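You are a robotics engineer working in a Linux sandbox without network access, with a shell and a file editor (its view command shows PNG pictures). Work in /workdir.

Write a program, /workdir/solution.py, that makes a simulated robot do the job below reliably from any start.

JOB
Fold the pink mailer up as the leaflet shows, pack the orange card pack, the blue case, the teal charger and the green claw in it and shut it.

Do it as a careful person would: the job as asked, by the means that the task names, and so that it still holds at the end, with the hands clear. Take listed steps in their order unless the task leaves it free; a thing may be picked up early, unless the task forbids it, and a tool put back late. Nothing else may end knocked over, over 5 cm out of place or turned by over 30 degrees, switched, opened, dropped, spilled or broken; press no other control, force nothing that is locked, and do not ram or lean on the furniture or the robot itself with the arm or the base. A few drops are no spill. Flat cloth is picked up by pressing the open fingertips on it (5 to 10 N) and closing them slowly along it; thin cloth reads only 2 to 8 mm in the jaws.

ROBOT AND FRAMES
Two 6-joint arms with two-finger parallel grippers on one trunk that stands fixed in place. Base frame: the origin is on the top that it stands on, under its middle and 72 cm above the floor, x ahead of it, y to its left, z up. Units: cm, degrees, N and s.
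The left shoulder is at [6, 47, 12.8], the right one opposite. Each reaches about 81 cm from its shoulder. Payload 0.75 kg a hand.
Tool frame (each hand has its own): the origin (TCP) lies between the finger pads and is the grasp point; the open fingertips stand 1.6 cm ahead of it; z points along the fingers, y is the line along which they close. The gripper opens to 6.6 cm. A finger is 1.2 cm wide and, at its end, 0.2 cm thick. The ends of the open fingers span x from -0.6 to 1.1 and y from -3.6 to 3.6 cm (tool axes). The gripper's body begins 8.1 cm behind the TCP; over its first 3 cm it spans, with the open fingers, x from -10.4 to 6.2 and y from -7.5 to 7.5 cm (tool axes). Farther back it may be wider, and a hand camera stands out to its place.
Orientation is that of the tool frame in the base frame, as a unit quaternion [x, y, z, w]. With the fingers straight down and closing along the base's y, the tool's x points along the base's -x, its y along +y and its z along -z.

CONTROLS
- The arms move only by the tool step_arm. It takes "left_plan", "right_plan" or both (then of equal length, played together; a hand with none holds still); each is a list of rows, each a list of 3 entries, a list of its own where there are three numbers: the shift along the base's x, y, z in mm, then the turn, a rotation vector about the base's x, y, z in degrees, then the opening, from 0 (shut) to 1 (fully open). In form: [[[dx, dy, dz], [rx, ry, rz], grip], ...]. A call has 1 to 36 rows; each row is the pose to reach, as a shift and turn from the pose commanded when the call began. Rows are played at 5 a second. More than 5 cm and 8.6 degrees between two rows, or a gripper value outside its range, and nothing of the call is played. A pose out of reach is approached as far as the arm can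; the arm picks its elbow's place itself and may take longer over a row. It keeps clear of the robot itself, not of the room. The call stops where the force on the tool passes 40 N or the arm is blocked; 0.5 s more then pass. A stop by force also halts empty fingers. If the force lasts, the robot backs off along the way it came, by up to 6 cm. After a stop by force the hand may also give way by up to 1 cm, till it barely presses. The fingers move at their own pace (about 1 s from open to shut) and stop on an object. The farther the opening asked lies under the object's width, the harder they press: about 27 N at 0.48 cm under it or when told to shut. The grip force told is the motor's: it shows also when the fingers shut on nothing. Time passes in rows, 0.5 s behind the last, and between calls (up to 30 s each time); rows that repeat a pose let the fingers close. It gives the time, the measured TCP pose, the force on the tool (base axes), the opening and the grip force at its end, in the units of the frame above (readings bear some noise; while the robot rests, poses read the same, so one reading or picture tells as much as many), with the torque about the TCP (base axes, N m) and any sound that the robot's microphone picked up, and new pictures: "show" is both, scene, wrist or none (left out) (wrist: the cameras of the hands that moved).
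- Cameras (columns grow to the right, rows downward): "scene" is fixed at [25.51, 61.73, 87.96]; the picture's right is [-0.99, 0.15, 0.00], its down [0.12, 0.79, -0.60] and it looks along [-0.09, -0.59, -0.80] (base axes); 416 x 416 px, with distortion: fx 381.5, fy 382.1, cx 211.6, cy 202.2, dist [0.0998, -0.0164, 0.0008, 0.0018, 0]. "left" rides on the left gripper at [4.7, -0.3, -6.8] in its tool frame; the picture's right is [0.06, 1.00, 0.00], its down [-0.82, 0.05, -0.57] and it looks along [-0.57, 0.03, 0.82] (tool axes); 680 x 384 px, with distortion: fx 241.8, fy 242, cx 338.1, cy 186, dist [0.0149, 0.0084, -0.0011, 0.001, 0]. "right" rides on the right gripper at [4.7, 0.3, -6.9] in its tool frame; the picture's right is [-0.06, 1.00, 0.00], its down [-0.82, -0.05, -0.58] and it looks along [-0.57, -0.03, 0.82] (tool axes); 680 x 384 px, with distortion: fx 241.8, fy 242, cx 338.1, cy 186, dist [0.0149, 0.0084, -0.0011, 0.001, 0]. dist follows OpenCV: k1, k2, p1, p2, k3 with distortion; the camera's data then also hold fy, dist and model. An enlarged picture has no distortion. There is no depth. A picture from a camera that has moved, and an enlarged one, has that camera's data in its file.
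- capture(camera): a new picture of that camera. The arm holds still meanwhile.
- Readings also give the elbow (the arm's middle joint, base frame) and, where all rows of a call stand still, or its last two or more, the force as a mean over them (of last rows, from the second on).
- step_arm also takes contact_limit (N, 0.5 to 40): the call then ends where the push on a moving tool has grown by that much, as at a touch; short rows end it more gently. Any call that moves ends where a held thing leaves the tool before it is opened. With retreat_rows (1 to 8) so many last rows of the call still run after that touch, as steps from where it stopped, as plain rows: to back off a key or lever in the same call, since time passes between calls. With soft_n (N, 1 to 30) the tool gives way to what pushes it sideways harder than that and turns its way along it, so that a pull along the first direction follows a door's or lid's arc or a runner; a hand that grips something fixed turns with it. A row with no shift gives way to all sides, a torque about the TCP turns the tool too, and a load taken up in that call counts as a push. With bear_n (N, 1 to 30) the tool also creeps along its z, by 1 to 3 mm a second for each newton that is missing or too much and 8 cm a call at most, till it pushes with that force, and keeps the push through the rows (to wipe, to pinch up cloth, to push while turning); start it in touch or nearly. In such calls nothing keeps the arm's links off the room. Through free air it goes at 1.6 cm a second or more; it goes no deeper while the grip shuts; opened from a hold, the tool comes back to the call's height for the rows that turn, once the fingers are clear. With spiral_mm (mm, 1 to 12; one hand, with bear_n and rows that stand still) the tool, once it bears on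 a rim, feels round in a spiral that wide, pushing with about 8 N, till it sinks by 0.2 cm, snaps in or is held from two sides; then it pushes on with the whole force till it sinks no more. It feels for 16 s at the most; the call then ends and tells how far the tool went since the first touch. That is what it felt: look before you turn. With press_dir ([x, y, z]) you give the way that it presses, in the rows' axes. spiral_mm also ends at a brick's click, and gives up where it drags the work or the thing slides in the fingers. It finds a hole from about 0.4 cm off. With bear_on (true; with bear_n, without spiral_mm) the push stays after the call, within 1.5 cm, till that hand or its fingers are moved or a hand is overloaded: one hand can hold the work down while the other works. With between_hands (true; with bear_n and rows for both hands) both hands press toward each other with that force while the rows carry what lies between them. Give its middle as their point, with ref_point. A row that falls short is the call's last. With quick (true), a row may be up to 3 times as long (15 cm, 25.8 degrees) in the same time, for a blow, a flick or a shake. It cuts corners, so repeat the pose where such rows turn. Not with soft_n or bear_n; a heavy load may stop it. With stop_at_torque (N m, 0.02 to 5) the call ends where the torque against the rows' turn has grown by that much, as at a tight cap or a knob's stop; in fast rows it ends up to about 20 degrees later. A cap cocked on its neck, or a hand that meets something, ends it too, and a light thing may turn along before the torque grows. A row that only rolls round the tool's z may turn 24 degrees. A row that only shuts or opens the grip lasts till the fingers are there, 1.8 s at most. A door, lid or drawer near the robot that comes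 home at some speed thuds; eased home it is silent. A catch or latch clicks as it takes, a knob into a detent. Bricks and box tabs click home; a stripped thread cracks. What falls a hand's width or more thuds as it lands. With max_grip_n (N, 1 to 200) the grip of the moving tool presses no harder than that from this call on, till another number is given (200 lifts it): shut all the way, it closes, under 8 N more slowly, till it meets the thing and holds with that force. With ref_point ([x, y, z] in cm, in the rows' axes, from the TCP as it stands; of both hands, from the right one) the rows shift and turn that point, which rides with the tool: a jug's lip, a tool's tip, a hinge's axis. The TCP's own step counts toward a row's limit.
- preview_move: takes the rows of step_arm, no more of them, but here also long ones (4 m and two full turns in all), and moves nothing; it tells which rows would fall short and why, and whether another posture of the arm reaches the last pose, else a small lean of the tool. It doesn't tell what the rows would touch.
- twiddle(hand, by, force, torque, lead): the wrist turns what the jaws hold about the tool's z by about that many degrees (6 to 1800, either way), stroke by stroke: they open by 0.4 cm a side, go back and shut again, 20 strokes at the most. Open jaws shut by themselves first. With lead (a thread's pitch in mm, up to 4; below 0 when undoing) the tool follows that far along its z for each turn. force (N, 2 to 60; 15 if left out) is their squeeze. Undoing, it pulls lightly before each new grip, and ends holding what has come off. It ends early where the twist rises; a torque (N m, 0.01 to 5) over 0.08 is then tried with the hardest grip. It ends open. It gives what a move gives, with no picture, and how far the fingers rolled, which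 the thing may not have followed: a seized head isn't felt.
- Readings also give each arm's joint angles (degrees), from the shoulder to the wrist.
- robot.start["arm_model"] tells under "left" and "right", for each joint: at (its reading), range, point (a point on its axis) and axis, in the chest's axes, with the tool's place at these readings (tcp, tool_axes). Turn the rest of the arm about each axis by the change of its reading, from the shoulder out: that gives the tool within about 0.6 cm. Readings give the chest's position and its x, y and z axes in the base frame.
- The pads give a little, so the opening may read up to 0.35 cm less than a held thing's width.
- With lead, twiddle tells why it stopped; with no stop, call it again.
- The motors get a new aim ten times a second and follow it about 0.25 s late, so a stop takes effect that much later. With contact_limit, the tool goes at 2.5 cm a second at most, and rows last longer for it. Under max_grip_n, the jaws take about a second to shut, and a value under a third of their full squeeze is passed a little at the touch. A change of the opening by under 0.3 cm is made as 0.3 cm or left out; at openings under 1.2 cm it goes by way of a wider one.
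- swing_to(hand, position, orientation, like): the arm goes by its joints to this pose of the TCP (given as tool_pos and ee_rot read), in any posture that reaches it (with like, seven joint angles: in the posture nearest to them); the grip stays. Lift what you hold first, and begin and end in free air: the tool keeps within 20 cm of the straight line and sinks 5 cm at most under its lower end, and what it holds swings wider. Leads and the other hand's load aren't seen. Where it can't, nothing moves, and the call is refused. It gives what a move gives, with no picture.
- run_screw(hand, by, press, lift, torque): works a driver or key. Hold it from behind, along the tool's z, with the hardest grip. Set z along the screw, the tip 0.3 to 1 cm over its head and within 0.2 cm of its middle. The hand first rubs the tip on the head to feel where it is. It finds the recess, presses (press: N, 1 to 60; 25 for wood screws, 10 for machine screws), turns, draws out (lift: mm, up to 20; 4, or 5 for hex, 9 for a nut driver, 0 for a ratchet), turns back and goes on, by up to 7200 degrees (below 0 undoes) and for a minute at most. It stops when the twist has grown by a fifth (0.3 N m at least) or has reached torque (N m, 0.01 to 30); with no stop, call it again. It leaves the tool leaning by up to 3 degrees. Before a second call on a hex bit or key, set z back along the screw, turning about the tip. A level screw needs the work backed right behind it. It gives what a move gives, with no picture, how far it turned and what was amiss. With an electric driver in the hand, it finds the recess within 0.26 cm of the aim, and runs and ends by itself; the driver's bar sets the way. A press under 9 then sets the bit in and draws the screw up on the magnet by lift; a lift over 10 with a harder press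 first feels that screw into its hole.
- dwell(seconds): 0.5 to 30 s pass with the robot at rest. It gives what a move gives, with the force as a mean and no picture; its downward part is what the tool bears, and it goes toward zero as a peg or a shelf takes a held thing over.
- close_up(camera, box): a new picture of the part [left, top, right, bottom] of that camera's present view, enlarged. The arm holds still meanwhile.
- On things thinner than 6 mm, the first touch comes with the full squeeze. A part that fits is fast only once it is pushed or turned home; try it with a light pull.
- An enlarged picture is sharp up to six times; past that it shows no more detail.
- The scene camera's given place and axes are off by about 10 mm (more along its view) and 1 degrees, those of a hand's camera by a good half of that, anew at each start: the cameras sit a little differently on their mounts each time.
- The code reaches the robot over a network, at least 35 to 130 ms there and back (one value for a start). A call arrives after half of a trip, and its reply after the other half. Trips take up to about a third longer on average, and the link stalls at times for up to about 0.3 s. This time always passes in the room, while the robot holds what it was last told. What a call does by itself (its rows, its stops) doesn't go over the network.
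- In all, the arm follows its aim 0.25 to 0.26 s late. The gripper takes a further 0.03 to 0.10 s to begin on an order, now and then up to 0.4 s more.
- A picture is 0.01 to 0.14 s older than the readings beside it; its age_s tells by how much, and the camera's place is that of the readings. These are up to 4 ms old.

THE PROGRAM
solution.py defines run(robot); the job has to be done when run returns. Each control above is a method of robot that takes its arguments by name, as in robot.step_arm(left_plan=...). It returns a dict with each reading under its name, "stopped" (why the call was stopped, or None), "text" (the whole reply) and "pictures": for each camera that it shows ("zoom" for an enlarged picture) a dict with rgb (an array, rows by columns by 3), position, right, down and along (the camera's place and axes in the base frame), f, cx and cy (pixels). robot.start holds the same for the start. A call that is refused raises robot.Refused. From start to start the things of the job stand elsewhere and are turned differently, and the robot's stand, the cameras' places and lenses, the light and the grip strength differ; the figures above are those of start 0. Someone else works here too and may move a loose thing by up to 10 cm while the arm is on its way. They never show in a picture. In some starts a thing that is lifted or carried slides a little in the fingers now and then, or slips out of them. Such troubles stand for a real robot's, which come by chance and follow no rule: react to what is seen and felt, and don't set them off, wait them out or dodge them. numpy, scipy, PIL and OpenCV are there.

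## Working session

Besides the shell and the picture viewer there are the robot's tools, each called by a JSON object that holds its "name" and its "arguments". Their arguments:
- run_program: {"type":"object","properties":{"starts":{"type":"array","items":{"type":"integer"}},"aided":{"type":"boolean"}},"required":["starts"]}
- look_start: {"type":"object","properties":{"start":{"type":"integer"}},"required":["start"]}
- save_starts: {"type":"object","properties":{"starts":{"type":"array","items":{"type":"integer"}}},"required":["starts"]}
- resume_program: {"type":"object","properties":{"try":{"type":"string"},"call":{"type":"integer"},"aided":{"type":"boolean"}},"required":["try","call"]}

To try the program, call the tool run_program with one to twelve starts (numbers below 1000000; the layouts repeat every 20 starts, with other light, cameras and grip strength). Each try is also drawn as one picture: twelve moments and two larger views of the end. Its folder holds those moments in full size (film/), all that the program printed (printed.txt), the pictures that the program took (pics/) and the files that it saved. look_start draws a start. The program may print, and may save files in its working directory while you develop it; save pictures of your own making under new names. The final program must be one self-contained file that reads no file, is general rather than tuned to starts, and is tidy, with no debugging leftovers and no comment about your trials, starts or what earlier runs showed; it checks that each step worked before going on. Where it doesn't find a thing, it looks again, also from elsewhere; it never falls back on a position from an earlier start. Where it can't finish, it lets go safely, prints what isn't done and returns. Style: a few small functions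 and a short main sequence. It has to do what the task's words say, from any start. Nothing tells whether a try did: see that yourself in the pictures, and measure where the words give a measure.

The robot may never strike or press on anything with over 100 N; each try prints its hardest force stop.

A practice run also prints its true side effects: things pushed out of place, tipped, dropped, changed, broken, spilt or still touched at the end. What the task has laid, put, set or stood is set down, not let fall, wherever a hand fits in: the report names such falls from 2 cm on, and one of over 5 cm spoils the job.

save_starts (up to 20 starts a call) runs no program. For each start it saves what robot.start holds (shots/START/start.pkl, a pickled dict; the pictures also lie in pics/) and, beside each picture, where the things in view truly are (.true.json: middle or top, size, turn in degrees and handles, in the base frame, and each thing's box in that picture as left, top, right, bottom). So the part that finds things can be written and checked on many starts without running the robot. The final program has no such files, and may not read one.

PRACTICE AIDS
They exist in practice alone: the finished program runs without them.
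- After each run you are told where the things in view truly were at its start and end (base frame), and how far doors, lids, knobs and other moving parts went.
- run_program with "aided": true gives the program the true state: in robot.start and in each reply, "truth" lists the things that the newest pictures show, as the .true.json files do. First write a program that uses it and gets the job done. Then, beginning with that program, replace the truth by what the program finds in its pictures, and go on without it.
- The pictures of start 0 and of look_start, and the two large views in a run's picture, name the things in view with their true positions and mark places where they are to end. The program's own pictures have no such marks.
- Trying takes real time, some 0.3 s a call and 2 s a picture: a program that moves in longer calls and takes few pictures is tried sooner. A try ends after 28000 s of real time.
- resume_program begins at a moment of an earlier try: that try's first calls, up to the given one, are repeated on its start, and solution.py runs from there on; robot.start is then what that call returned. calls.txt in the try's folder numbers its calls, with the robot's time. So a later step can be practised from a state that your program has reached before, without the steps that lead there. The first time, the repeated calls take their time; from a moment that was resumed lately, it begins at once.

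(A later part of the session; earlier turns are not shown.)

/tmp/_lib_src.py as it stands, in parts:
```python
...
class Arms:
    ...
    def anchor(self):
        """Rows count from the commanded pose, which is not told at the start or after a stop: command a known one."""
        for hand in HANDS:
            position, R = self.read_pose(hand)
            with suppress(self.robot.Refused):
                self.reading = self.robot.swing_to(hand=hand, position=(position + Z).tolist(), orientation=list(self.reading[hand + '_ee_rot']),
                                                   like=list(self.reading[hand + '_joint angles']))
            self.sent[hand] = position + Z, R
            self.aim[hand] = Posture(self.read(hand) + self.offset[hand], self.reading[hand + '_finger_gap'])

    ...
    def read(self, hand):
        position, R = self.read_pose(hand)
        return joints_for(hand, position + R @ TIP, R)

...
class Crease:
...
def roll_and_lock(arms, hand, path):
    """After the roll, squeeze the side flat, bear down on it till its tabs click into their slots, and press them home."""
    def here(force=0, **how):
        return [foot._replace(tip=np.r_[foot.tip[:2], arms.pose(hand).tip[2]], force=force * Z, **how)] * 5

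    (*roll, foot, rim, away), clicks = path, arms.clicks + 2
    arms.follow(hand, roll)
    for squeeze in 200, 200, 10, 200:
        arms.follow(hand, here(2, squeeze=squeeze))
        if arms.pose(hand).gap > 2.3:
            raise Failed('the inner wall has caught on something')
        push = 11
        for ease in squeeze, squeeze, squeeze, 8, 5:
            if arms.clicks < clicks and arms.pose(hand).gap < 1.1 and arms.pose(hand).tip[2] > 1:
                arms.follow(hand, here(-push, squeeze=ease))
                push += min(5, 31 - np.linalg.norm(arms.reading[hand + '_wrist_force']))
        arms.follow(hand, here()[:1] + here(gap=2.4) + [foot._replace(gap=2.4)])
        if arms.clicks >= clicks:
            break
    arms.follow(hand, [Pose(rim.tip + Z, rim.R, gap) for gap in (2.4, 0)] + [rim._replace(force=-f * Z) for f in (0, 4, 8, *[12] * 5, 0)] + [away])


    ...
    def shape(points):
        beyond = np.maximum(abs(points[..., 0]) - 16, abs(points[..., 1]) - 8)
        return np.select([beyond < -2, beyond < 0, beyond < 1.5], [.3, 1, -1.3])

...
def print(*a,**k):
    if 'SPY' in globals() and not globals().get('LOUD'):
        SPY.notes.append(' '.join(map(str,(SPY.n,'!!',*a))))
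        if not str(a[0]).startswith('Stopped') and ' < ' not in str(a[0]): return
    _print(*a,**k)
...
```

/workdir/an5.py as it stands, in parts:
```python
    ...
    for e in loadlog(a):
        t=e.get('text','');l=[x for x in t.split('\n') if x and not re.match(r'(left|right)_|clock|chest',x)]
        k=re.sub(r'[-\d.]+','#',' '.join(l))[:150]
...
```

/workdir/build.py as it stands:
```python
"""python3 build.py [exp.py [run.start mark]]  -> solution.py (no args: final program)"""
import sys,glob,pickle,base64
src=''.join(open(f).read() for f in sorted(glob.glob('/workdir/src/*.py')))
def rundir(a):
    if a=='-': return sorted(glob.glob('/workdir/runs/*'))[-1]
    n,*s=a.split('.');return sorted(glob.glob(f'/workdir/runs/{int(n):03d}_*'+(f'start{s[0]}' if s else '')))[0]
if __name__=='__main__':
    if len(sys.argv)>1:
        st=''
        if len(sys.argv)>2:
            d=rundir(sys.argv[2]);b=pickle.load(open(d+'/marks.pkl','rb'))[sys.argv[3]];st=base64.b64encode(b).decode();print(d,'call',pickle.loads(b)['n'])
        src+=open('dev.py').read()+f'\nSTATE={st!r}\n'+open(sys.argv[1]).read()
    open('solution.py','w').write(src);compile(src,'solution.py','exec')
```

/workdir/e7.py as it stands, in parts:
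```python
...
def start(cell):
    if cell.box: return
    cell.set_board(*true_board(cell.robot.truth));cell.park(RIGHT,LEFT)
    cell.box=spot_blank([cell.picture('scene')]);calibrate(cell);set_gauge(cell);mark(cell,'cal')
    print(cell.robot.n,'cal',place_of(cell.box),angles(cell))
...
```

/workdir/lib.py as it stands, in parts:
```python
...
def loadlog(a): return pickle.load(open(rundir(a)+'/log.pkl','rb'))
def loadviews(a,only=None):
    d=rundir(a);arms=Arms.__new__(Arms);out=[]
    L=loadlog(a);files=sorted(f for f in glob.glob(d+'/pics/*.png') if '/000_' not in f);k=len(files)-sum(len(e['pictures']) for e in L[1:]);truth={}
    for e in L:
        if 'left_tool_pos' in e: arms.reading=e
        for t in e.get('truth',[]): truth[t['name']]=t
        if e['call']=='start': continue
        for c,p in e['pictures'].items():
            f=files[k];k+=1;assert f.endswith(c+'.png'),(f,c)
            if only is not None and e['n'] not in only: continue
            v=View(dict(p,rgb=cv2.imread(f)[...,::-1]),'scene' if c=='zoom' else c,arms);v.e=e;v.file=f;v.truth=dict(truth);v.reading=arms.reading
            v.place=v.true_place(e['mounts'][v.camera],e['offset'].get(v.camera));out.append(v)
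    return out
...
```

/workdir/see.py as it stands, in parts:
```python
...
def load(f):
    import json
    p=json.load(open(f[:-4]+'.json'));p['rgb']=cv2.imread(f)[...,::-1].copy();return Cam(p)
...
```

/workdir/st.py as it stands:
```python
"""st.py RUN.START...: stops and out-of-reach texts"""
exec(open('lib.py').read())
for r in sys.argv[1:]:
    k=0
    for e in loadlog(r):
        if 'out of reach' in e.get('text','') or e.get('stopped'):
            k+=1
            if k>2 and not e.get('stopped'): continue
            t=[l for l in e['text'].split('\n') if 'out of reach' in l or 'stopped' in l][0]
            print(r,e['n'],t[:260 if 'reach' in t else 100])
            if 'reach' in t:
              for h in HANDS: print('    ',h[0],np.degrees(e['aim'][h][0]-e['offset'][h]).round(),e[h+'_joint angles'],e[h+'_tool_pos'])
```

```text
truly, at the start (base frame, cm): pink mailer middle [27.8, -3.7, 0.2], turned 85.0 degrees; orange card pack middle [7.5, 31.7, 1.6], turned 96.0 degrees; pink mailer inside top [27.4, -3.6, 0.3], turned 85.0 degrees; blue case middle [16.2, 32.4, 1.6], turned 86.0 degrees; teal charger middle [30.9, 32.7, 1.7], turned 172.0 degrees; green claw middle [23.6, 31.7, 2.4], turned 100.0 degrees; small work board middle [19.0, 32.1, 0.3], turned 92.0 degrees; pink mailer left inner wall middle [25.8, -24.5, 0.2], turned to 0.0 degrees (shut 90.0, open 0.0); pink mailer left front ear middle [36.1, -18.0, 0.2], turned to -0.0 degrees (shut 90.0, open 0.0); pink mailer left wall top middle [26.1, -21.1, 0.2], turned to 0.0 degrees (shut 90.0, open 0.0); pink mailer left outer wall middle [26.4, -17.6, 0.2], turned to 0.0 degrees (shut 90.0, open 0.0); pink mailer right inner wall middle [29.8, 17.2, 0.2], turned to 0.0 degrees (shut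 90.0, open 0.0); pink mailer right wall top middle [29.4, 13.8, 0.2], turned to 0.0 degrees (shut 90.0, open 0.0); pink mailer left back ear middle [16.9, -16.2, 0.2], turned to 0.0 degrees (shut 90.0, open 0.0)
truly, at the end (base frame, cm): small work board middle [19.0, 32.1, 0.3], turned 92.0 degrees; pink mailer right front ear middle [24.9, 11.7, 3.2], turned to 89.6 degrees (shut 90.0, open 0.0); pink mailer right wall top middle [21.7, 9.8, 6.4], turned to 93.3 degrees (shut 90.0, open 0.0); pink mailer left wall top middle [32.7, -8.2, 6.5], turned to 88.5 degrees (shut 90.0, open 0.0); pink mailer right outer wall middle [21.6, 10.1, 3.3], turned to 89.6 degrees (shut 90.0, open 0.0); pink mailer left outer wall middle [32.8, -8.4, 3.3], turned to 89.6 degrees (shut 90.0, open 0.0); pink mailer right inner wall middle [21.9, 9.5, 3.3], turned to 86.0 degrees (shut 90.0, open 0.0); pink mailer right lid wing middle [22.2, 9.1, 3.9], turned to 91.5 degrees (shut 90.0, open 0.0); pink mailer left inner wall middle [32.5, -7.8, 3.4], turned to 90.9 degrees (shut 90.0, open 0.0); pink mailer left lid wing middle [32.3, -7.5, 3.9], turned to 89.4 degrees (shut 90.0, open 0.0)
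truly, parts that move: pink mailer left inner wall turns from 90 (shut) to 0 (open) degrees: 0 at the start, 0 to 110.4 on the way, 90.9 at the end; pink mailer left front ear turns from 90 (shut) to 0 (open) degrees: -0 at the start, -31.9 to 153.3 on the way, 89.6 at the end; pink mailer left wall top turns from 90 (shut) to 0 (open) degrees: 0 at the start, -0.1 to 94.9 on the way, 88.5 at the end; pink mailer left outer wall turns from 90 (shut) to 0 (open) degrees: 0 at the start, 0 to 90 on the way, 89.6 at the end; pink mailer right inner wall turns from 90 (shut) to 0 (open) degrees: 0 at the start, 0 to 106.1 on the way, 86 at the end; pink mailer right wall top turns from 90 (shut) to 0 (open) degrees: 0 at the start, -0.1 to 93.6 on the way, 93.3 at the end; pink mailer left back ear turns from 90 (shut) to 0 (open) degrees: 0 at the start, 0 to 149.9 on the way, 89.6 at the end; pink mailer front wall turns from 90 (shut) to 0 (open) degrees: 0 at the start, 0 to 148.1 on the way, 89.2 at the end

start 53: the program ran to its end; ended at 1839 s after 792 calls; force stops 2, the hardest at 40 N; side effects: none; picture: runs/043_start53/film.png
truly, at the start (base frame, cm): pink mailer middle [24.0, -19.3, 0.2], turned 50.0 degrees; orange card pack middle [35.4, 17.7, 1.6], turned 49.0 degrees; pink mailer inside top [23.7, -19.0, 0.3], turned 50.0 degrees; blue case middle [41.7, 11.8, 1.6], turned 39.0 degrees; teal charger middle [52.0, 1.3, 1.7], turned 125.0 degrees; green claw middle [46.3, 6.0, 2.4], turned 53.0 degrees; small work board middle [43.5, 9.5, 0.3], turned 45.0 degrees; pink mailer right inner wall middle [37.5, -3.3, 0.2], turned to 0.0 degrees (shut 90.0, open 0.0); pink mailer front wall middle [31.5, -25.6, 0.2],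 turned to 0.0 degrees (shut 90.0, open 0.0); pink mailer right outer wall middle [33.0, -8.6, 0.2], turned to 0.0 degrees (shut 90.0, open 0.0); pink mailer right wall top middle [35.3, -5.9, 0.2], turned to 0.0 degrees (shut 90.0, open 0.0); pink mailer right front ear middle [40.1, -15.2, 0.2], turned to -0.0 degrees (shut 90.0, open 0.0); pink mailer right back ear middle [25.3, -2.8, 0.2], turned to 0.0 degrees (shut 90.0, open 0.0); pink mailer back wall middle [16.5, -13.0, 0.2], turned to -0.0 degrees (shut 90.0, open 0.0); pink mailer right lid wing middle [16.8, 2.5, 0.2], turned to 0.0 degrees (shut 90.0, open 0.0); pink mailer left outer wall middle [15.0, -30.0, 0.2], turned to 0.0 degrees (shut 90.0, open 0.0)
truly, at the end (base frame, cm): pink mailer front wall middle [25.3, -26.5, 3.3], turned to 89.3 degrees (shut 90.0, open 0.0); pink mailer tuck flap middle [25.2, -26.3, 3.2], turned to 88.6 degrees (shut 90.0, open 0.0); pink mailer lid middle [22.4, -20.5, 6.2], turned to 91.0 degrees (shut 90.0, open 0.0); pink mailer left wall top middle [12.9, -25.1, 6.5], turned to 88.0 degrees (shut 90.0, open 0.0); pink mailer left lid wing middle [13.7, -24.8, 3.9], turned to 90.1 degrees (shut 90.0, open 0.0); pink mailer left inner wall middle [13.3, -24.9, 3.4], turned to 91.3 degrees (shut 90.0, open 0.0); pink mailer right wall top middle [31.9, -15.9, 6.5], turned to 85.2 degrees (shut 90.0, open 0.0); pink mailer left outer wall middle [12.6, -25.2, 3.3], turned to 89.6 degrees (shut 90.0, open 0.0); pink mailer right lid wing middle [31.1, -16.3, 3.9], turned to 91.0 degrees (shut 90.0, open 0.0); pink mailer right inner wall middle [31.5, -16.1, 3.4], turned to 94.1 degrees (shut 90.0, open 0.0); pink mailer right outer wall middle [32.2, -15.8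, 3.3], turned to 89.6 degrees (shut 90.0, open 0.0); pink mailer back wall middle [19.5, -14.6, 3.3], turned to 91.1 degrees (shut 90.0, open 0.0)
truly, parts that move: pink mailer right inner wall turns from 90 (shut) to 0 (open) degrees: 0 at the start, 0 to 108.7 on the way, 94.1 at the end; pink mailer front wall turns from 90 (shut) to 0 (open) degrees: 0 at the start, 0 to 149.1 on the way, 89.3 at the end; pink mailer right outer wall turns from 90 (shut) to 0 (open) degrees: 0 at the start, 0 to 90 on the way, 89.6 at the end; pink mailer right wall top turns from 90 (shut) to 0 (open) degrees: 0 at the start, -0.3 to 88.2 on the way, 85.2 at the end; pink mailer right front ear turns from 90 (shut) to 0 (open) degrees: -0 at the start, -36.9 to 158.7 on the way, 89.6 at the end; pink mailer right back ear turns from 90 (shut) to 0 (open) degrees: 0 at the start, 0 to 152.5 on the way, 89.6 at the end; pink mailer back wall turns from 90 (shut) to 0 (open) degrees: -0 at the start, -0.1 to 91.2 on the way, 91.1 at the end; pink mailer right lid wing turns from 90 (shut) to 0 (open) degrees: 0 at the start, 0 to 157.3 on the way, 91 at the end

start 59: the program ran to its end; ended at 2025 s after 810 calls; force stops 5, the hardest at 40 N; side effects: none; picture: runs/043_start59/film.png
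truly, at the start (base frame, cm): pink mailer middle [12.6, -27.7, 0.2], turned 59.0 degrees; orange card pack middle [12.7, 21.9, 1.6], turned 50.0 degrees; pink mailer inside top [12.2, -27.5, 0.3], turned 59.0 degrees; blue case middle [19.2, 16.2, 1.6], turned 40.0 degrees; teal charger middle [29.8, 5.9, 1.7], turned 126.0 degrees; green claw middle [24.0, 10.5, 2.4], turned 54.0 degrees; pink mailer right front ear middle [27.8, -21.1, 0.2], turned to -0.0 degrees (shut 90.0, open 0.0); small work board middle [21.0, 13.9, 0.3], turned 46.0 degrees; pink mailer right inner wall middle [23.3, -9.8, 0.2], turned to 0.0 degrees (shut 90.0, open 0.0); pink mailer front wall middle [21.0, -32.7, 0.2], turned to 0.0 degrees (shut 90.0, open 0.0); pink mailer right wall top middle [21.6, -12.7, 0.2], turned to 0.0 degrees (shut 90.0, open 0.0); pink mailer right outer wall middle [19.8, -15.7, 0.2], turned to 0.0 degrees (shut 90.0, open 0.0); pink mailer right back ear middle [11.2, -11.2, 0.2], turned to 0.0 degrees (shut 90.0, open 0.0); pink mailer left front ear middle [14.0, -44.2, 0.2], turned to -0.0 degrees (shut 90.0, open 0.0); pink mailer right lid wing middle [2.0, -7.3, 0.2], turned to 0.0 degrees (shut 90.0, open 0.0); pink mailer back wall middle [4.2, -22.7, 0.2], turned to -0.0 degrees (shut 90.0, open 0.0)
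truly, at the end (base frame, cm): pink mailer middle [12.2, -8.5, 0.2], turned 91.0 degrees; orange card pack middle [11.9, -12.8, 1.3], turned -178.0 degrees; pink mailer inside top [11.8, -8.5, 0.3], turned 91.0 degrees; blue case middle [19.2, 16.2, 1.6], turned 40.0 degrees; teal charger middle [29.8, 5.9, 1.7], turned 126.0 degrees; green claw middle [24.0, 10.5, 2.4], turned 54.0 degrees; pink mailer left wall top middle [12.5, -19.0, 6.5], turned to 80.5 degrees (shut 90.0, open 0.0); pink mailer left lid wing middle [5.8, -20.7, 13.1], turned to 0.2 degrees (shut 90.0, open 0.0); pink mailer left outer wall middle [12.5, -19.3, 3.3], turned to 89.6 degrees (shut 90.0, open 0.0); pink mailer left inner wall middle [12.5, -18.6, 3.5], turned to 98.7 degrees (shut 90.0, open 0.0); small work board middle [21.0, 13.9, 0.3], turned 46.0 degrees
truly, parts that move: pink mailer right front ear turns from 90 (shut) to 0 (open) degrees: -0 at the start, -70.5 to 155.6 on the way, 89.6 at the end; pink mailer right inner wall turns from 90 (shut) to 0 (open) degrees: 0 at the start, -0.1 to 111.2 on the way, 90.6 at the end; pink mailer front wall turns from 90 (shut) to 0 (open) degrees: 0 at the start, 0 to 158.8 on the way, 91.2 at the end; pink mailer right wall top turns from 90 (shut) to 0 (open) degrees: 0 at the start, -1.7 to 88.9 on the way, 88.7 at the end; pink mailer right outer wall turns from 90 (shut) to 0 (open) degrees: 0 at the start, 0 to 90 on the way, 89.6 at the end; pink mailer right back ear turns from 90 (shut) to 0 (open) degrees: 0 at the start, 0 to 155.2 on the way, 89.6 at the end; pink mailer left front ear turns from 90 (shut) to 0 (open) degrees: -0 at the start, -70.5 to 147.3 on the way, 89.6 at the end; pink mailer right lid wing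 turns from 90 (shut) to 0 (open) degrees: 0 at the start, 0 to 1.4 on the way, 1 at the end
Stopped: packing the blue case did not work. Not done: pack the blue case, pack the teal charger, pack the green claw, shut the mailer.
```

```bash
cd /workdir; cp -r src src_v3; for s in 40 47 51 42; do python3 no.py 43.$s; done; python3 st.py 43.44 43.49
```

```text
43.40  S62(19,-2,52) E0.2,-0.1,-1
62 FRONT: S(25,-8,52)r#9~-0.8 L71 P0.11r0,165 L84 fr=21
84 FRONT: P0.24r2,169 L106 fr=87 fe+=-17 fe-=-17
106 BACK EAR+: P0.10l4,109 L119 be+=24
119 BACK EAR+: S(26,-23,51)r#9 L130 P0.04l2,238 L152 be+=90
152 BACK EAR-: S(24,-12,32)r#9 L163 P0.10r0,129 <170 stopped in row 13 (right hand): the force on> L182 P0.52r0,140 <189 stopped in row 12 (right hand): the force on> L201 S(26,-10,-88)r L213 P0.12l3,140 L226 be-=23
226 BACK EAR-: P0.04l1,129 L248 be-=88
248 BACK: S(24,-10,-108)r#9 L259 P0.01r3,8 L281 ba=38?
281 FRONT EAR-: P0.26l1,5 L303 fe-=89
303 FRONT EAR+: S(29,-4,-47)r#9 L314 P0.05r0,3 L338 fe+=91
338 LOCKING A SIDE:
338 INNER+: S(21,-6,-48)r#9 L349 P0.06r0,1 L362 t+=7? i+=7? S(25,-6,-48)r#9 L373 P0.21r2,2 <380 stopped in row 8 (right hand): the force on > L400(28,-1,-37) E3.1,4.4,0 fr=88(80) ba=-12(40) o+=91(30) t+=72(50) i+=72(29) <400 A side stays rolled, but its tabs were not h>
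400 LOCKING A SIDE:
400 INNER-: S(24,-11,-97)r#9 L416(23,-7,-97) E-0.7,-0.1,-1 ba=0? o+=45(29) P0.54l5,22 L438 fr=78 t-=7(-2) i-=7(13) <438 the mailer cannot be made out> L457 <457 the mailer cannot be made out> L476 <476 the mailer cannot be made out. Not done: fol>
43.47  S63(24,-21,74) E-0.1,0.3,-0
63 FRONT: P0.40r1,206 L75 fr=20
75 FRONT: P0.22r5,308 L97 fr=87 fe+=-17 fe-=-17
97 BACK EAR+: P0.08l3,130 L110 be+=24
110 BACK EAR+: P0.04l5,238 L132 be+=89
132 BACK EAR-: S(25,-3,132)r#10 L143 P0.06r0,120 L156 be-=24
156 BACK EAR-: P0.03r0,129 L178 be-=90
178 BACK: S(14,-13,252)r#12 L189(16,-15,229) S(14,-13,249)r#9 L200 P0.33r1,8 L222(14,-13,246) ba=35?
222 FRONT EAR-: P0.41l1,0 L245 fe-=90
245 FRONT EAR+: S(32,-13,126)r#14 L256 P0.04l0,3 L278 fe+=92
278 LOCKING A SIDE:
278 INNER+: S(24,-24,76)r#9 L289 P0.06l3,21 <296 stopped in row 17 (right hand): the force on> L307(23,-25,74) P0.48l4,22 <314 stopped in row 19 (right hand): the force on> L325 P0.74l3,23 <332 stopped in row 18 (right hand): the force on> L343 S(11,-25,72)r#9 L353 P0.41l4,60 <359 stopped in row 21 (right hand): the force on> L370(11,-25,70) P0.76l3,166 <377 stopped in row 18 (left hand): the force on > L388 P0.86l4,61 L402 o+=18 i+=7 S(25,-13,110)r#9 L422(22,-12,123) E-4.0,0.1,13 fr=91(80) <422 the mailer cannot be made out> L441(25,-13,110) E-1.3,-0.1,0 <441 the mailer cannot be made out. Not done: fol>
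43.51  S64(22,-18,71) E-0.3,-0.0,-0
64 FRONT: S(20,-18,71)r#9 L73(20,-18,69) P0.19r0,166 L86 fr=21
86 FRONT: P0.21r5,308 L109 fr=87 fe+=-15 fe-=-15
109 BACK EAR+: P0.06l3,130 L122 be+=25
122 BACK EAR+: S(20,-20,68)r#9 L133 P0.03l0,238 L155 be+=89
155 BACK EAR-: S(20,-21,16)r#9 L166 P0.11r3,171 L180 be-=22
180 BACK EAR-: P0.04r11,239 L204 be-=91
204 BACK: S(14,-14,-112)r#6 L215(18,-26,-30) S(14,-12,-110)r#9~0.9 L226(19,-18,-106) S(15,-12,-106)r#9 L237 P0.24r1,8 L259 ba=33?
259 FRONT EAR-: S(21,-11,-228)r#3 L270(17,-15,-128) P0.85l0,0 L293 fe-=92
293 FRONT EAR+: S(29,-15,-238)r#12 L304 P0.09l0,3 L326 fe+=92
326 LOCKING A SIDE:
326 INNER+: S(23,-25,-287)r#9 L337 P0.06l3,23 L358(19,-25,-299) E-4.0,-0.3,-12 o+=18 <358 the mailer cannot be made out> L377 E-3.1,-0.7,-13 o+=74(18) t+=82(0) i+=82(4) <377 the mailer cannot be made out> L396 E-2.9,-1.0,-14 ba=25 t+=64(0) i+=64(4) <396 the mailer cannot be made out. Not done: fol>
43.42  S64(19,-8,117) E0.2,0.0,-0
64 FRONT: S(23,-10,137)lr#9~-2.0 L76(23,-10,135) P0.15l3,165 L89 fr=22
89 FRONT: P0.61l4,145 L111 fr=87 fe+=-14 fe-=-13
111 BACK EAR-: P0.15r0,161 L124 be-=23
124 BACK EAR-: P0.08r10,121 L146 be-=100(89)
146 BACK EAR+: S(23,-18,44)r#10 L157 P0.06l3,130 L170 be+=24
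170 BACK EAR+: S(21,-18,25)r#9 L181 be-=91 P0.05l4,130 L203 be+=91
203 BACK: S(21,-10,-104)r#14 L215 P0.01r3,8 L237 ba=36?
237 FRONT EAR-: P0.38l1,5 L259 fe-=89
259 FRONT EAR+: S(25,-14,-245)r#15 L270 P0.05l0,3 L292 fe+=92
292 LOCKING A SIDE:
292 INNER-: S(22,-14,-245)r#9 L303 P0.16r0,162 L316 P0.59r0,54 L329 o-=14? S(20,-12,-135)r#12 L340 P0.15l5,3 L360 ba=91? o-=90? t-=90(82) i-=90(97)
360 LOCKING A SIDE:
360 INNER+: S(21,-10,-65)r#9 L370 P0.07r0,112 <372 a pose is out of reach> L383 P0.50r0,112 <385 a pose is out of reach> L396 S(15,-10,44)r#12 <397 a pose is out of reach> L408(21,-10,-66) S(15,-10,44)r#12 <409 a pose is out of reach> L419(21,-10,-66) S(15,-10,44)r#12 <420 a pose is out of reach> L430(21,-10,-66) S(27,6,-86)r#9 <431 a pose is out of reach> L442(21,-10,-66) <442 lifting the inner+ did not work> L452
452 INNER+: P0.07r0,112 <454 a pose is out of reach> L465 P0.50r0,112 <467 a pose is out of reach> L478 S(15,-10,44)r#12 <479 a pose is out of reach> L490(21,-10,-66) S(15,-10,44)r#12 <491 a pose is out of reach> L501(21,-10,-66) S(15,-10,44)r#12 <502 a pose is out of reach> L512(21,-10,-66) S(27,6,-86)r#9 <513 a pose is out of reach> L524(21,-10,-66) <524 lifting the inner+ did not work> L534
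534 INNER+: P0.07r0,112 <536 a pose is out of reach> L547 P0.51r0,112 <549 a pose is out of reach> L560 S(15,-10,44)r#12 <561 a pose is out of reach> L572(21,-10,-66) S(15,-10,44)r#12 <573 a pose is out of reach> L583(21,-10,-66) S(15,-12,44)r#12 <584 a pose is out of reach> L594(21,-10,-66) S(27,6,-86)r#9 <595 a pose is out of reach> L606(21,-10,-66) <606 lifting the inner+ did not work> L616
616 INNER+: P0.07r0,112 <618 a pose is out of reach> L628 P0.50r0,112 <630 a pose is out of reach> L640 S(15,-10,44)r#12 <641 a pose is out of reach> L651(21,-10,-66) S(15,-10,44)r#12 <652 a pose is out of reach> L661(21,-10,-66) S(15,-12,44)r#12 <662 a pose is out of reach> L671(21,-10,-66) S(27,6,-86)r#9 <672 a pose is out of reach> L682(21,-10,-66) <682 lifting the inner+ did not work> L691
691 INNER+: P0.07r0,112 <693 a pose is out of reach> L703 P0.50r0,112 <705 a pose is out of reach> L715 S(15,-10,44)r#12 <716 a pose is out of reach> L726(21,-10,-66) S(15,-10,44)r#12 <727 a pose is out of reach> L736(21,-10,-66) S(15,-10,44)r#12 <737 a pose is out of reach> L746(21,-10,-66) S(27,6,-86)r#9 <747 a pose is out of reach> L757(21,-10,-66) <757 lifting the inner+ did not work> L766
766 INNER+: P0.07r0,112 <768 a pose is out of reach> L778 P0.50r0,112 <780 a pose is out of reach> L790 S(15,-10,44)r#12 <791 a pose is out of reach> L801(21,-10,-66) S(15,-10,44)r#12 <802 a pose is out of reach> L811(21,-10,-66) S(15,-10,44)r#12 <812 a pose is out of reach> L821(21,-10,-66) S(27,6,-86)r#9 <822 a pose is out of reach> L832(21,-10,-66) <832 lifting the inner+ did not work> L841 <841 locking a side did not work. Not done: fold >
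43.44 41 right hand out of reach, approached as far as the arm can: row 16 (row 16: the arm would meet the robot's body; short by 0.4 cm and 1.0 degrees)
     l [  0. -22. 108.   0.  88.   0.] [-0.1, -22.0, 0.0, 108.3, 0.1, 88.0, -0.1] [32.2, 47.02, 24.92]
     r [-51. -37. 141.  13. 106. -88.] [-49.5, -35.7, 0.0, 140.3, 13.2, 105.5, -87.9] [13.53, -49.04, 16.28]
43.49 51 right hand out of reach, approached as far as the arm can: row 32 (row 32: the arm would meet the robot's body; short by 0.3 cm and 4.0 degrees)
     l [  0. -22. 108.   0.  88.   0.] [-0.3, -22.4, 0.0, 108.3, 0.0, 88.3, -0.3] [32.02, 47.12, 25.1]
     r [-46. -30. 143.  22. 108.  64.] [-42.9, -29.8, 0.0, 142.5, 22.3, 106.9, 62.1] [15.15, -45.62, 16.12]
```

```bash
cd /workdir; sed 's/\[[^]]*\]/S/g; s/[lr][0-9]\.[0-9]//g' /tmp/fk_all.txt | cut -c1-330
```

```text
3 (18 -8 113) fr:S~-2.2 fr: be-:S be-: be+:S be+: ba:S fe-: fe+:S laso: i-:S laso: i+:SS ocpr: bcl: mra: tce: mra: gcr: w+:S w-:SSS tu:S li: | 404 calls 1190 s, cpu 68
4 (17 -26 48) fr:S fr: be+:S be+: be-:S be-: ba: fe-:S fe+:S laso: i+:SS laso: i-:S ocpr: bcl: mra: tce: mra: gcr: w+:S w-:S tu:S li: | 387 calls 1136 s, cpu 63
5 (18 -19 64) fr: fr: be+: be+:S be-:S be-: ba:SS fe-:S fe+:SSS laso: i+:SS laso: i-:S ocpr: bcl: mra:S tce: mra: gcr: w+:S w-:S tu:S li: | 420 calls 1305 s, cpu 68
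6 (20 -19 7) fr:S fr: be+:S be+:S be-:S be-: ba:S fe-: fe+:SS laso: i-:SS laso: i+:SS ocpr: bcl: mra: tce: mra: gcr: w+:S w-:S tu:S li: | 413 calls 1233 s, cpu 71
7 (24 -21 74) fr: fr: be+: be+: be-:S be-: ba:S fe-: fe+:S laso: i-:SS laso: i+:SS ocpr: bcl: mra: tce: mra: gcr: w+:S w-:S tu:S li: | 381 calls 1171 s, cpu 64
8 (23 -2 111) fr:S~-0.3 fr: be-: be-: be+:S be+:S ba:S fe+:S fe-:S laso: i-:SSS laso: i+:SS ocpr: bcl: mra: tce: mra: gcr: w+:S w-:S tu:S li: | 459 calls 1307 s, cpu 84
9 (14 -24 58) fr:S fr: be+:S be+: be-:S be-: ba:S fe-:SS fe+:SSS laso: i+:SS laso: i-:S ocpr: bcl: mra: tce: mra: gcr: w+:S w-:S tu:S li: | 416 calls 1268 s, cpu 76
10 (20 -2 107) fr:S~-2.4 fr: be-: be-: be+:S be+: ba:S fe+:S fe-:S laso: i-:SS laso: i+:SS ocpr: bcl: mra: tce: mra: gcr: w+:S w-:S tu:S li: | 448 calls 1295 s, cpu 79
11 (22 -18 71) fr: fr: be+: be+: be-:S be-: ba:S fe-: fe+:S laso: i-:SS laso: i+:SS ocpr: bcl: mra: tce: mra: gcr: w+:S w-:S tu:S li: | 382 calls 1165 s, cpu 70
12 (28 -4 85) fr:S fr: be+: be+:S be-:S be-:S ba:S fe+: fe-:S laso: i-:SS laso: i+:SS ocpr: bcl: mra: tce: mra: gcr: w+:S w-:S tu:S li: | 522 calls 1479 s, cpu 83
13 (24 -19 50) fr:S fr: be+: be+:S be-:S be-: ba:S fe-: fe+:S laso: i-:SS laso: i+:SS ocpr: bcl: mra: tce: mra: gcr: w+:S w-:S tu:S li: | 401 calls 1220 s, cpu 79
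14 (14 -19 49) fr:S fr:S be+: be+:S be-:S be-:S ba: fe-:S fe+:S laso: i+:SS laso: i-:S ocpr: bcl: mra: tce: mra: gcr: w+:S w-:S tu:S li: | 403 calls 1201 s, cpu 109
15 (24 -5 83) fr:S fr: be+: be+: be-: be-:S ba:S fe-:S fe+:S laso: i-:SS laso: i+:SS ocpr: bcl: mra: tce: mra: gcr: w+:S w-:S tu:S li: | 394 calls 1145 s, cpu 107
16 (15 -21 37) fr:S fr: be+:S be+: be-:S be-: ba:SS fe-:S<neither hand can slide>S<neither hand can slide>S<neither hand can slide>S<neither hand can slide>S<neither hand can slide>S<neither hand can slide><fold the mailer, pack > | 195 calls 471 s, cpu 47
17 (19 -20 31) fr: fr:S be-: be-: be+:S be+:S ba:SS fe-:SS fe+:S laso: i-:SS laso: i+:SS ocpr: bcl: mra: tce: mra: gcr: w+:S w-:S tu:S li: | 419 calls 1267 s, cpu 97
18 (24 -20 20) fr: fr: be-: be-: be+:S be+:S ba:SS fe-:S fe+:S laso: i-:SS laso: i+:SS ocpr: bcl: mra: tce: mra: gcr: w+:S w-:S tu:S li: | 402 calls 1190 s, cpu 87
```

```bash
cd /workdir; for s in 41 43 46 52 53 59; do python3 no.py 43.$s | grep -v "^[0-9]* LOCKING A SIDE:$" | awk 'length>95 || /</' | cut -c1-900; echo; done; python3 st.py 43.42 | head -4
```

```text
202 BACK: S(16,-13,-109)r#5 L213(18,-26,-27) S(16,-12,-107)r#9 L224(18,-18,-104) S(16,-12,-114)r#9 L235 P0.19r1,8 L257 ba=38?
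279 FRONT EAR+: S(28,-14,-235)r#3 L290(16,-15,-134) S(28,-15,-234)r#11 L301 P0.08l0,3 L324 fe+=92
324 INNER-: S(16,-23,-123)r#12 L335 P0.06l3,1 <342 stopped in row 17 (right hand): the force on> L353(17,-23,-125) P0.55l3,33 L366 o-=17? S(29,-9,-245)r L377 P0.33r1,5 L396 ba=88 o-=89? t-=87(94) i-=87?
396 INNER+: S(18,-17,-285)r#9 L407 P0.06l3,4 <414 stopped in row 17 (right hand): the force on> L425 P0.49l4,121 <432 stopped in row 20 (right hand): the force on> L443 P0.73l3,7 L456(19,-18,-289) S(9,-14,-309)r#9 L467 P0.25l4,7 L481 o+=16? S(13,-10,-289)r#9 L492 P0.39l3,116 L513 o+=89 t+=90 i+=90
549 BLUE CASE: P0.00l2, <559 a pose is out of reach> L569 P0.43l2, <574 a pose is out of reach> L584 S(26,-5,-209)l#9 L596 P0.35l4, L618 {o -4.2 0.6 1.3 89 t0|b 4.7 0.9 1.3 89 t0}
632 TEAL CHARGER: put r 41 11 tilt40 P0.23l4, L669 tu=1(-31) {o -6.1 0.8 1.3 84 t0|b 6.2 1.0 1.3 95 t0|t -0.4 1.4 1.4 179 t0}
683 GREEN CLAW: put r 41 11 tilt40 P0.00l4, L720 {o -6.1 0.8 1.3 83 t0|b 6.6 1.0 1.3 96 t0|t -1.8 1.7 1.4 173 t0|g 2.0 0.5 2.1 92 t2}
720 WING+: S(22,-9,-300)l#10 L735(22,-9,-297) P0.49l4,3 <737 the fingers missed the card> L747 P0.89l4,3 <749 the fingers missed the card> L759 S(28,-15,-267)r#9 L769(27,-15,-269) P0.64l1,7 <772 the fingers missed the card> L787 P1.18l1,7 <790 the fingers missed the card> L805 S(19,-13,-299)r#9 L816 P1.20l3,3 <819 the fingers missed the card> L829 P1.58l4,3 <831 the fingers missed the card> L841 <841 folding the wing+ did not work. Not done: sh>

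64 FRONT: S(21,-11,144)lr#9~-2.3 <69 stopped in row 4 (left hand): the force on t> L80(20,-8,117) S(20,-8,157)lr#9~-1.6 <87 stopped in row 13 (right hand): the force on> L98(21,-8,134) S(21,-14,134)lr#9 L111 P0.50l3,167 L124 fr=22
329 INNER-: P0.40r0,162 L342 S(16,-15,232)r#14 L353 P0.16l4,112 L366 o-=15? P0.43l5,3 G370 ba=91 L393 o-=90 t-=90(82) i-=90(97)
393 INNER+: S(22,-8,291)r#9 L404 P0.06r0,112 <406 a pose is out of reach> L416 P0.48r0,112 <418 a pose is out of reach> L429 S(12,-11,401)r#12 L438(12,-10,399) P0.14l3,7 L451 P0.55l4,7 L465 o+=16? S(14,-9,420)r#9 L476 P0.26l3,116 L496 o+=90? t+=87 i+=87?
597 GREEN CLAW: P0.00l1, L619 {o -6.1 0.6 1.3 87 t0|b 6.9 1.2 1.3 93 t0|t -1.8 0.2 1.4 177 t0|g 2.0 0.7 2.1 92 t0}
689 TUCK: S(23,-20,717)r#4 L700(22,-4,618) S(24,-20,718)r#11 <703 a pose is out of reach> L714(21,-4,618) S(23,-20,718)r#11 <716 a pose is out of reach> L727(22,-4,618) S(24,-20,718)r#11 <729 a pose is out of reach> L740(22,-4,618) S(24,-20,718)r#11 <742 a pose is out of reach> L753(21,-4,618) S(19,-14,678)r#9 <755 a pose is out of reach> L766(22,-4,618) S(24,-16,748)r#14 <768 a pose is out of reach> L779(22,-4,618) <779 folding the tuck did not work. Not done: shu>

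226 BACK: S(15,-14,-116)r#5 L237(17,-26,-26) S(15,-12,-106)r#10 L248(19,-18,-106) S(15,-12,-106)r#9 L259 P0.17r1,8 L281 ba=36?
349 INNER-: S(14,-20,-127)r L360 P0.06l3,1 L373 o-=18 S(28,-11,-247)r L384 P0.77r2,5 L403 ba=91 o-=89? t-=90 i-=90
403 INNER+: S(20,-21,-287)r#9 L414 P0.06l3,14 L427 o+=16? S(12,-8,-299)r#9 L438 P0.25l3,116 L456 o+=90? t+=87 i+=87?
489 BLUE CASE: P0.00l2, <513 the blue case could not be picked up> L523 P0.43l2, <528 a pose is out of reach> L538 S(26,-4,-211)l#9 L550 P0.36l4, <560 a pose is out of reach> L572 P0.53l4, <578 a pose is out of reach> L589 S(15,-4,-272)l#9 L602 P0.91l4, <606 a pose is out of reach> L617 P0.83l4, <623 a pose is out of reach> L634 S(17,9,-271)l#9 L647 P0.40l2, <670 the blue case could not be picked up> L681 P0.96l4, L711 {o -4.3 1.1 1.3 90 t0|b 4.6 1.2 1.3 88 t0}
725 TEAL CHARGER: put r 39 13 tilt40 P0.10l2, L764 {o -6.1 1.4 1.3 86 t0|b 6.4 1.2 1.3 90 t0|t -0.6 1.2 1.4 179 t0}
778 GREEN CLAW: put r 41 11 tilt40 P0.10l2, L815 {o -6.4 1.4 1.3 86 t0|b 6.4 1.2 1.3 90 t0|t -2.1 1.3 1.4 176 t0|g 2.3 0.8 2.1 86 t0}
911 LID: P0.05r1,3 <913 stopped in row 15 (left hand): the arm was b> L924 P0.51r1,3 <926 stopped in row 14 (left hand): the arm was b> L937 S(22,-18,-332)r#9 L948(22,-18,-334) P0.33r0,1 L972 li=90 tu=118(89)

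304 INNER-: P0.06l3,21 L317 P0.46l4,112 L330 o-=14? t-=7(12) P0.16l5,3 G334 ba=91 L348(24,-7,-124) o-=91 t-=90 i-=90
348 INNER+: S(26,-7,-74)r#9 L359 P0.06r0,112 L372 P0.42r0,115 L385 o+=14? S(13,-11,66)r#15 L396(12,-11,64) P0.34l3,116 L416 o+=90 t+=90 i+=90?
489 TEAL CHARGER: P0.00l2, L521 {o -6.3 0.2 1.3 89 t0|b 6.6 1.1 1.3 93 t0|t -0.5 0.0 1.4 179 t0}
535 GREEN CLAW: P0.00l2, L559 {o -6.5 0.2 1.3 88 t0|b 6.6 1.1 1.3 93 t0|t -2.1 0.2 1.4 177 t0|g 2.1 0.9 2.1 91 t0}

288 INNER-: S(21,-6,-211)r#9 L299 P0.53r2,129 L312 S(14,-18,-121)r#10 L323 P0.16l4,112 L336 o-=17? t-=1(7) S(28,-8,-241)r L347 P0.47r1,5 G351 E0.0,-0.2,2 ba=91 L366(27,-9,-243) o-=89? t-=90 i-=90?
366 INNER+: S(19,-17,-283)r#9 L377 P0.06l3,4 <384 stopped in row 13 (left hand): the force on > L395 P0.49l4,121 <402 stopped in row 18 (right hand): the force on> L413 S(10,-15,-304)r#9 L424 P0.15l3,7 L438 o+=17? S(14,-9,-294)r#9 L449 P0.27l3,116 L467 o+=90? t+=90(85) i+=90?
537 TEAL CHARGER: <542 the teal charger could not be picked up> L552 put r 41 12 tilt40 P0.43l2, L587 {o -6.1 1.2 1.3 85 t0|b 6.3 1.1 1.3 91 t0|t -0.4 1.9 1.4 179 t0}
599 GREEN CLAW: put r 41 12 tilt40 P0.00l2, L634 {o -6.4 1.2 1.3 85 t0|b 6.4 1.0 1.3 91 t0|t -2.0 2.0 1.4 175 t0|g 2.2 0.8 2.1 88 t0}
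729 LID: P0.06r1,3 <731 a pose is out of reach> L742 P0.52r1,3 <744 stopped in row 14 (left hand): the arm was b> L755 S(23,-20,-332)r#9 L766(23,-20,-334) P0.37r0,1 L790 li=90 tu=122?

88 FRONT: S(17,-27,82)r#9 <93 stopped in row 4 (right hand): the force on > L104(15,-25,82) S(17,-27,82)r#9 <109 stopped in row 6 (right hand): the force on > L120 S(14,-20,112)lr#5 L133(13,-24,93) S(13,-20,113)lr#9 L146(14,-22,107) P1.46l9,97 L170 fr=93 fe+=-37 fe-=-37
275 BACK: <275 no place on the table suits this step> L286 <286 no place on the table suits this step> L295 S(40,-2,227)r#9 L306 P0.89r1,8 L328 ba=36
384 INNER-: S(11,-26,259)r#14 L395 P0.50l4,68 <402 stopped in row 17 (right hand): the force on> L413 P0.86l4,215 L426 P1.42l4,66 L439 o-=16 S(24,-17,217)r#9 L450 P1.12l5,5 L470(24,-16,239) ba=89? o-=89 t-=90(81) i-=90(98)
470 INNER+: S(10,-24,79)r#16 L481(11,-23,89) be+=84 S(11,-23,79)r#9 L492(11,-23,83) S(9,-23,73)r#9 L502 P0.76l5,17 <508 stopped in row 17 (right hand): the force on> L519 P1.24l5,17 L532 i+=4(12) P1.78l5,17 L545 o+=15? <545 no place on the table suits this step> L556 <556 no place on the table suits this step> L565 S(42,-1,222)r#21 L576 P2.79r5,119 L595 o+=89 t+=90 i+=90 be+=84(90)
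595 ORANGE CARD PACK: <597 stopped in row 14 (left hand): the arm was b> L608 S(16,-13,220)r#14 L621(19,-15,220) S(19,-11,240)r#9 L632 P0.50l4, L654 {o -4.3 0.5 1.3 90 t0}
654 BLUE CASE: <656 stopped in row 14 (left hand): the force on > L667 S(19,-10,149)r#10 L681(19,-10,151) P0.16l4, <684 the blue case could not be picked up> L695 P0.65l4, <702 the blue case could not be picked up> L713 <715 stopped in row 13 (left hand): the arm was b> L726 P1.80l4, <733 the blue case could not be picked up> L744 S(13,-8,91)r#9 L757 P0.72l4, <761 a pose is out of reach> L772 <774 stopped in row 12 (left hand): the arm was b> L785 P1.41l4, <791 a pose is out of reach> L802 <802 packing the blue case did not work. Not done>

43.42 372 left hand out of reach, approached as far as the arm can: row 32 (row 32: the arm can't take that pose from this posture; short by 0.6 cm and 1.0 degrees)
     l [-79.  36.  62.   8.  75.  41.] [46.2, -32.4, 0.0, 52.1, -50.6, 99.1, 12.1] [23.77, 50.5, 62.39]
     r [  1. -22. 108.  -1.  88.   1.] [0.6, -22.1, 0.0, 107.6, -1.3, 88.1, 0.9] [32.4, -47.16, 25.35]
43.42 380 left hand out of reach, approached as far as the arm can: row 15 (row 15: joint 5 at its end (1 is at the shoulder); short by 0.9 cm and 4.0 degrees)
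```

```bash
cd /workdir; cat > st.py <<'E'
"""st.py kind RUN.START...: stops and out-of-reach texts (kind r or s)"""
exec(open('lib.py').read())
import re
for r in sys.argv[2:]:
    seen=set();L=loadlog(r)
    for i,e in enumerate(L):
        if ('out of reach' in e.get('text','') and 'r' in sys.argv[1]) or (e.get('stopped') and ('b' if 'blocked' in e['stopped'] else 's') in sys.argv[1]):
            t=[l for l in e['text'].split('\n') if 'out of reach' in l or 'stopped' in l][0].replace(' hand out of reach, approached as far as the arm can','').replace('(1 is at the shoulder)','')
            h=re.search('left|right',t)[0];key=(re.sub(r'[\d.]+','',t),tuple(np.round(e['aim'][h][0]*2)))
            if key in seen: continue
            seen.add(key);J=lambda e:np.delete(e[h+'_joint angles'],2).round().astype(int)
            before=[x for x in L[:i] if h+'_joint angles' in x][-1]
            print(r,e['n'],t[:150],'\n     from',J(before),'at',J(e),'aim',np.degrees(e['aim'][h][0]-e['offset'][h]).round().astype(int),np.round(e[h+'_tool_pos']),np.round(e[h+'_wrist_force']))
E
python3 st.py rb 43.42 43.41 43.43 43.46 43.53 43.59; python3 -c "
import pickle;s=pickle.load(open('shots/0/start.pkl','rb'));m=s['arm_model']['left'];print([j['range'] for j in (m['joints'] if isinstance(m,dict) else m)])"
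```

```text
43.42 372 left: row 32 (row 32: the arm can't take that pose from this posture; short by 0.6 cm and 1.0 degrees) 
     from [  0 -22 108   0  90   5] at [ 46 -32  52 -51  99  12] aim [-79  36  62   8  75  41] [24. 50. 62.] [-2.  1.  6.]
43.42 380 left: row 15 (row 15: joint 5 at its end ; short by 0.9 cm and 4.0 degrees) 
     from [-93 -58  65 -80 100  54] at [-130  -74   83  -93  126   74] aim [  0 -22 108   1  89  -5] [10. 18. 45.] [ 2. -3. 12.]
43.42 385 left: row 1 (row 1: joint 5 at its end ; short by 1.0 cm and 3.0 degrees) 
     from [-130  -74   84  -93  126   74] at [-130  -76   84  -95  126   69] aim [-79  36  62   8  75  41] [11. 16. 44.] [-1.  4. -3.]
43.42 462 left: row 1 (row 1: joint 1, 5 at its end ; short by 2.5 cm and 6.0 degrees) 
     from [-175  -68   64  -81  126   72] at [-175  -68   65  -81  126   72] aim [  0 -22 108   1  89  -5] [29. 29. 48.] [ 6. -1.  8.]
43.42 467 left: row 1 (row 1: joint 1, 5 at its end ; short by 1.9 cm and 7.0 degrees) 
     from [-175  -68   65  -81  126   72] at [-175  -68   66  -81  126   73] aim [-79  36  62   8  75  41] [28. 29. 48.] [ 7. -1.  6.]
43.42 469 left: row 1 (row 1: joint 1, 5 at its end ; short by 0.5 cm and 0.0 degrees) 
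     from [-175  -68   66  -81  126   73] at [-175  -68   66  -81  126   73] aim [  4   5  35 -77 128 -25] [28. 29. 48.] [ -5.   1. -14.]
43.42 538 left: row 1 (row 1: joint 1, 5 at its end ; short by 0.5 cm and 0.0 degrees) 
     from [-175  -66   55  -90  126   71] at [-175  -65   55  -90  126   71] aim [  3  19  11 -82 127 -46] [33. 29. 49.] [ -8.   1. -17.]
43.42 620 left: row 3 (row 3: joint 1, 5 at its end ; short by 0.6 cm and 0.0 degrees) 
     from [-175  -56   31 -114  126   62] at [-175  -52   23 -115  125   58] aim [  1  21  11 -66 126 -53] [40. 29. 49.] [ -9.  -1. -20.]
43.42 695 left: row 9 (row 9: joint 1, 5 at its end ; short by 0.4 cm and 0.0 degrees) 
     from [-173  -40   19 -140  126   60] at [-175  -33   12 -139  125   58] aim [ -1  10  11 -45 127 -58] [34. 34. 54.] [ 4. -3. -3.]
43.42 716 left: row 2 (row 2: joint 1, 3, 5 at its end ; short by 1.1 cm and 2.0 degrees) 
     from [-174  -10    7 -169  125   74] at [-175  -10    3 -170  124   68] aim [  0 -22 108   1  89  -5] [24. 42. 60.] [-1.  2.  6.]
43.42 768 left: row 1 (row 1: joint 1, 3, 4, 5 at its end ; short by 0.9 cm and 3.0 degrees) 
     from [-175  -14    1 -172  125   59] at [-176  -14    2 -175  126   60] aim [-79  36  62   8  75  41] [27. 44. 58.] [ 4. -4. 16.]
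43.42 770 left: row 2 (row 2: joint 1, 3, 4, 5 at its end ; short by 0.6 cm and 0.0 degrees) 
     from [-176  -14    2 -175  126   60] at [-176  -13    2 -175  126   60] aim [  0  -8  11 -10 134 -61] [26. 44. 58.] [ 1. -4. -7.]
43.42 775 left: row 1 (row 1: joint 1, 3, 4, 5 at its end ; short by 1.9 cm and 3.0 degrees) 
     from [-176  -13    2 -174  126   60] at [-176  -13    2 -175  125   60] aim [  0 -22 108   1  89  -5] [26. 44. 58.] [ 3.  0. 17.]
43.41 559 left: row 12 (row 12: joint 6 at its end ; short by 0.2 cm and 5.0 degrees) 
     from [ 54  17  89  -9  74 -93] at [  49   11   98   -2   63 -175] aim [-43  23  94  -8  64 -75] [35. 15. 12.] [  7. -10.   1.]
43.43 406 left: row 7 (row 7: the arm would meet the robot's body; short by 0.7 cm and 1.0 degrees) 
     from [  0 -22 108   2  88   2] at [ 18 -50 139   2 115  -8] aim [-77  34  68   5  70  48] [ 8. 45. 19.] [ 7. -1.  5.]
43.43 703 right: row 10 (row 10: the arm can't take that pose from this posture; short by 3.4 cm and 7.0 degrees) 
     from [  1 -22 108  -3  90   2] at [  4 -46  84  44 109 -11] aim [78 16 93 -1 73  0] [ 13. -33.  48.] [ 1. -1. -6.]
43.43 705 right: row 2 (row 2: joint 5 at its end ; short by 0.3 cm and 0.0 degrees) 
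     from [  4 -46  84  44 109 -11] at [-22 -46  80  62 123 -19] aim [-98 -33  62 149 159   7] [ 12. -33.  49.] [-3.  1. -9.]
43.43 711 right: row 2 (row 2: joint 5 at its end ; short by 0.9 cm and 2.0 degrees) 
     from [-29 -45  78  67 124 -19] at [-34 -50  80  70 126 -27] aim [ 69 -17 104  -3  76   1] [ 10. -31.  49.] [ 2.  2. 11.]
43.43 716 right: row 1 (row 1: joint 5 at its end ; short by 0.7 cm and 2.0 degrees) 
     from [-34 -50  81  70 126 -27] at [-35 -52  81  69 126 -29] aim [  0 -22 108  -3  90   1] [ 10. -31.  49.] [-1. -4. 10.]
43.46 528 left: row 12 (row 12: joint 6 at its end ; short by 0.2 cm and 4.0 degrees) 
     from [ 50  30  68 -10  82 -93] at [  47   24   78   -3   70 -175] aim [-42  35  73  -7  73 -79] [41. 11. 12.] [  9. -10.   0.]
43.46 560 left: row 14 (row 14: joint 6 at its end ; short by 0.3 cm and 4.0 degrees) 
     from [35 34 63 14 87 72] at [ 45  19  88  -1  57 175] aim [-53  35  74  18  73  84] [41. 12. 11.] [ 10. -12.   0.]
43.46 578 left: row 12 (row 12: joint 6 at its end ; short by 0.2 cm and 3.0 degrees) 
     from [ 55  30  69 -18  82 -87] at [  47   19   88   -4   57 -175] aim [-39  36  72 -15  75 -73] [41. 12. 11.] [ 9. -9. -1.]
43.46 913 stopped in row 15 (left hand): the arm was blocked (upper arm on something outside); the commanded pose is now the measured one 
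     from [70 20 44 -2 98 -3] at [ 65 -27  51  20  66  29] aim [-84  24 103  71  32  86] [10. 23. 70.] [ -4.  -0. -14.]
43.53 731 left: row 16 (row 16: the arm can't take that pose from this posture; short by 2.2 cm and 4.0 degrees) 
     from [68 21 42  2 98  0] at [ 77 -30  52   8  59  38] aim [-83  24 103  67  31  84] [ 9. 26. 73.] [ 2. -5. 20.]
43.53 744 stopped in row 14 (left hand): the arm was blocked (upper arm on something outside); the commanded pose is now the measured one 
     from [68 16 57  2 89  0] at [ 63 -26  63  22  66  29] aim [-83  24 103  67  31  84] [13. 18. 63.] [-2. -2. -7.]
43.59 597 stopped in row 14 (left hand): the arm was blocked (upper arm on something outside); the commanded pose is now the measured one 
     from [ 46  23  57  12  87 -45] at [ 64 -26 120   0  71  -2] aim [-66 -34 126   1  70  -2] [18. 23. 21.] [-2.  4. -8.]
43.59 761 left: row 11 (row 11: joint 6 at its end ; short by 0.3 cm and 6.0 degrees) 
     from [ 52  -2 116  17  66  86] at [ 65 -11 126   1  48 175] aim [-78  10 114  17  63  53] [19. 17. 12.] [  6. -11.   2.]Traceback (most recent call last):
  File "<string>", line 2, in <module>
    import pickle;s=pickle.load(open('shots/0/start.pkl','rb'));m=s['arm_model']['left'];print([j['range'] for j in (m['joints'] if isinstance(m,dict) else m)])
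                                                                                                                     ~^^^^^^^^^^
KeyError: 'joints'
```

```bash
cd /workdir; ls runs/043_start59/film | head -20; python3 - <<'E'
import cv2,numpy as np
a=cv2.imread('runs/043_start59/film.png');print(a.shape)
b=cv2.imread('runs/043_start46/film.png')
h=a.shape[0]
cv2.imwrite('v/a.png',cv2.resize(np.vstack([a[int(h*.5):],b[int(h*.5):]]),None,fx=.7,fy=.7,interpolation=cv2.INTER_AREA))
E
```

```text
00_0s.png
01_46s.png
02_97s.png
03_176s.png
04_283s.png
05_450s.png
06_690s.png
07_861s.png
08_1079s.png
09_1337s.png
10_1652s.png
11_2025s.png
(1000, 1280, 3)
```

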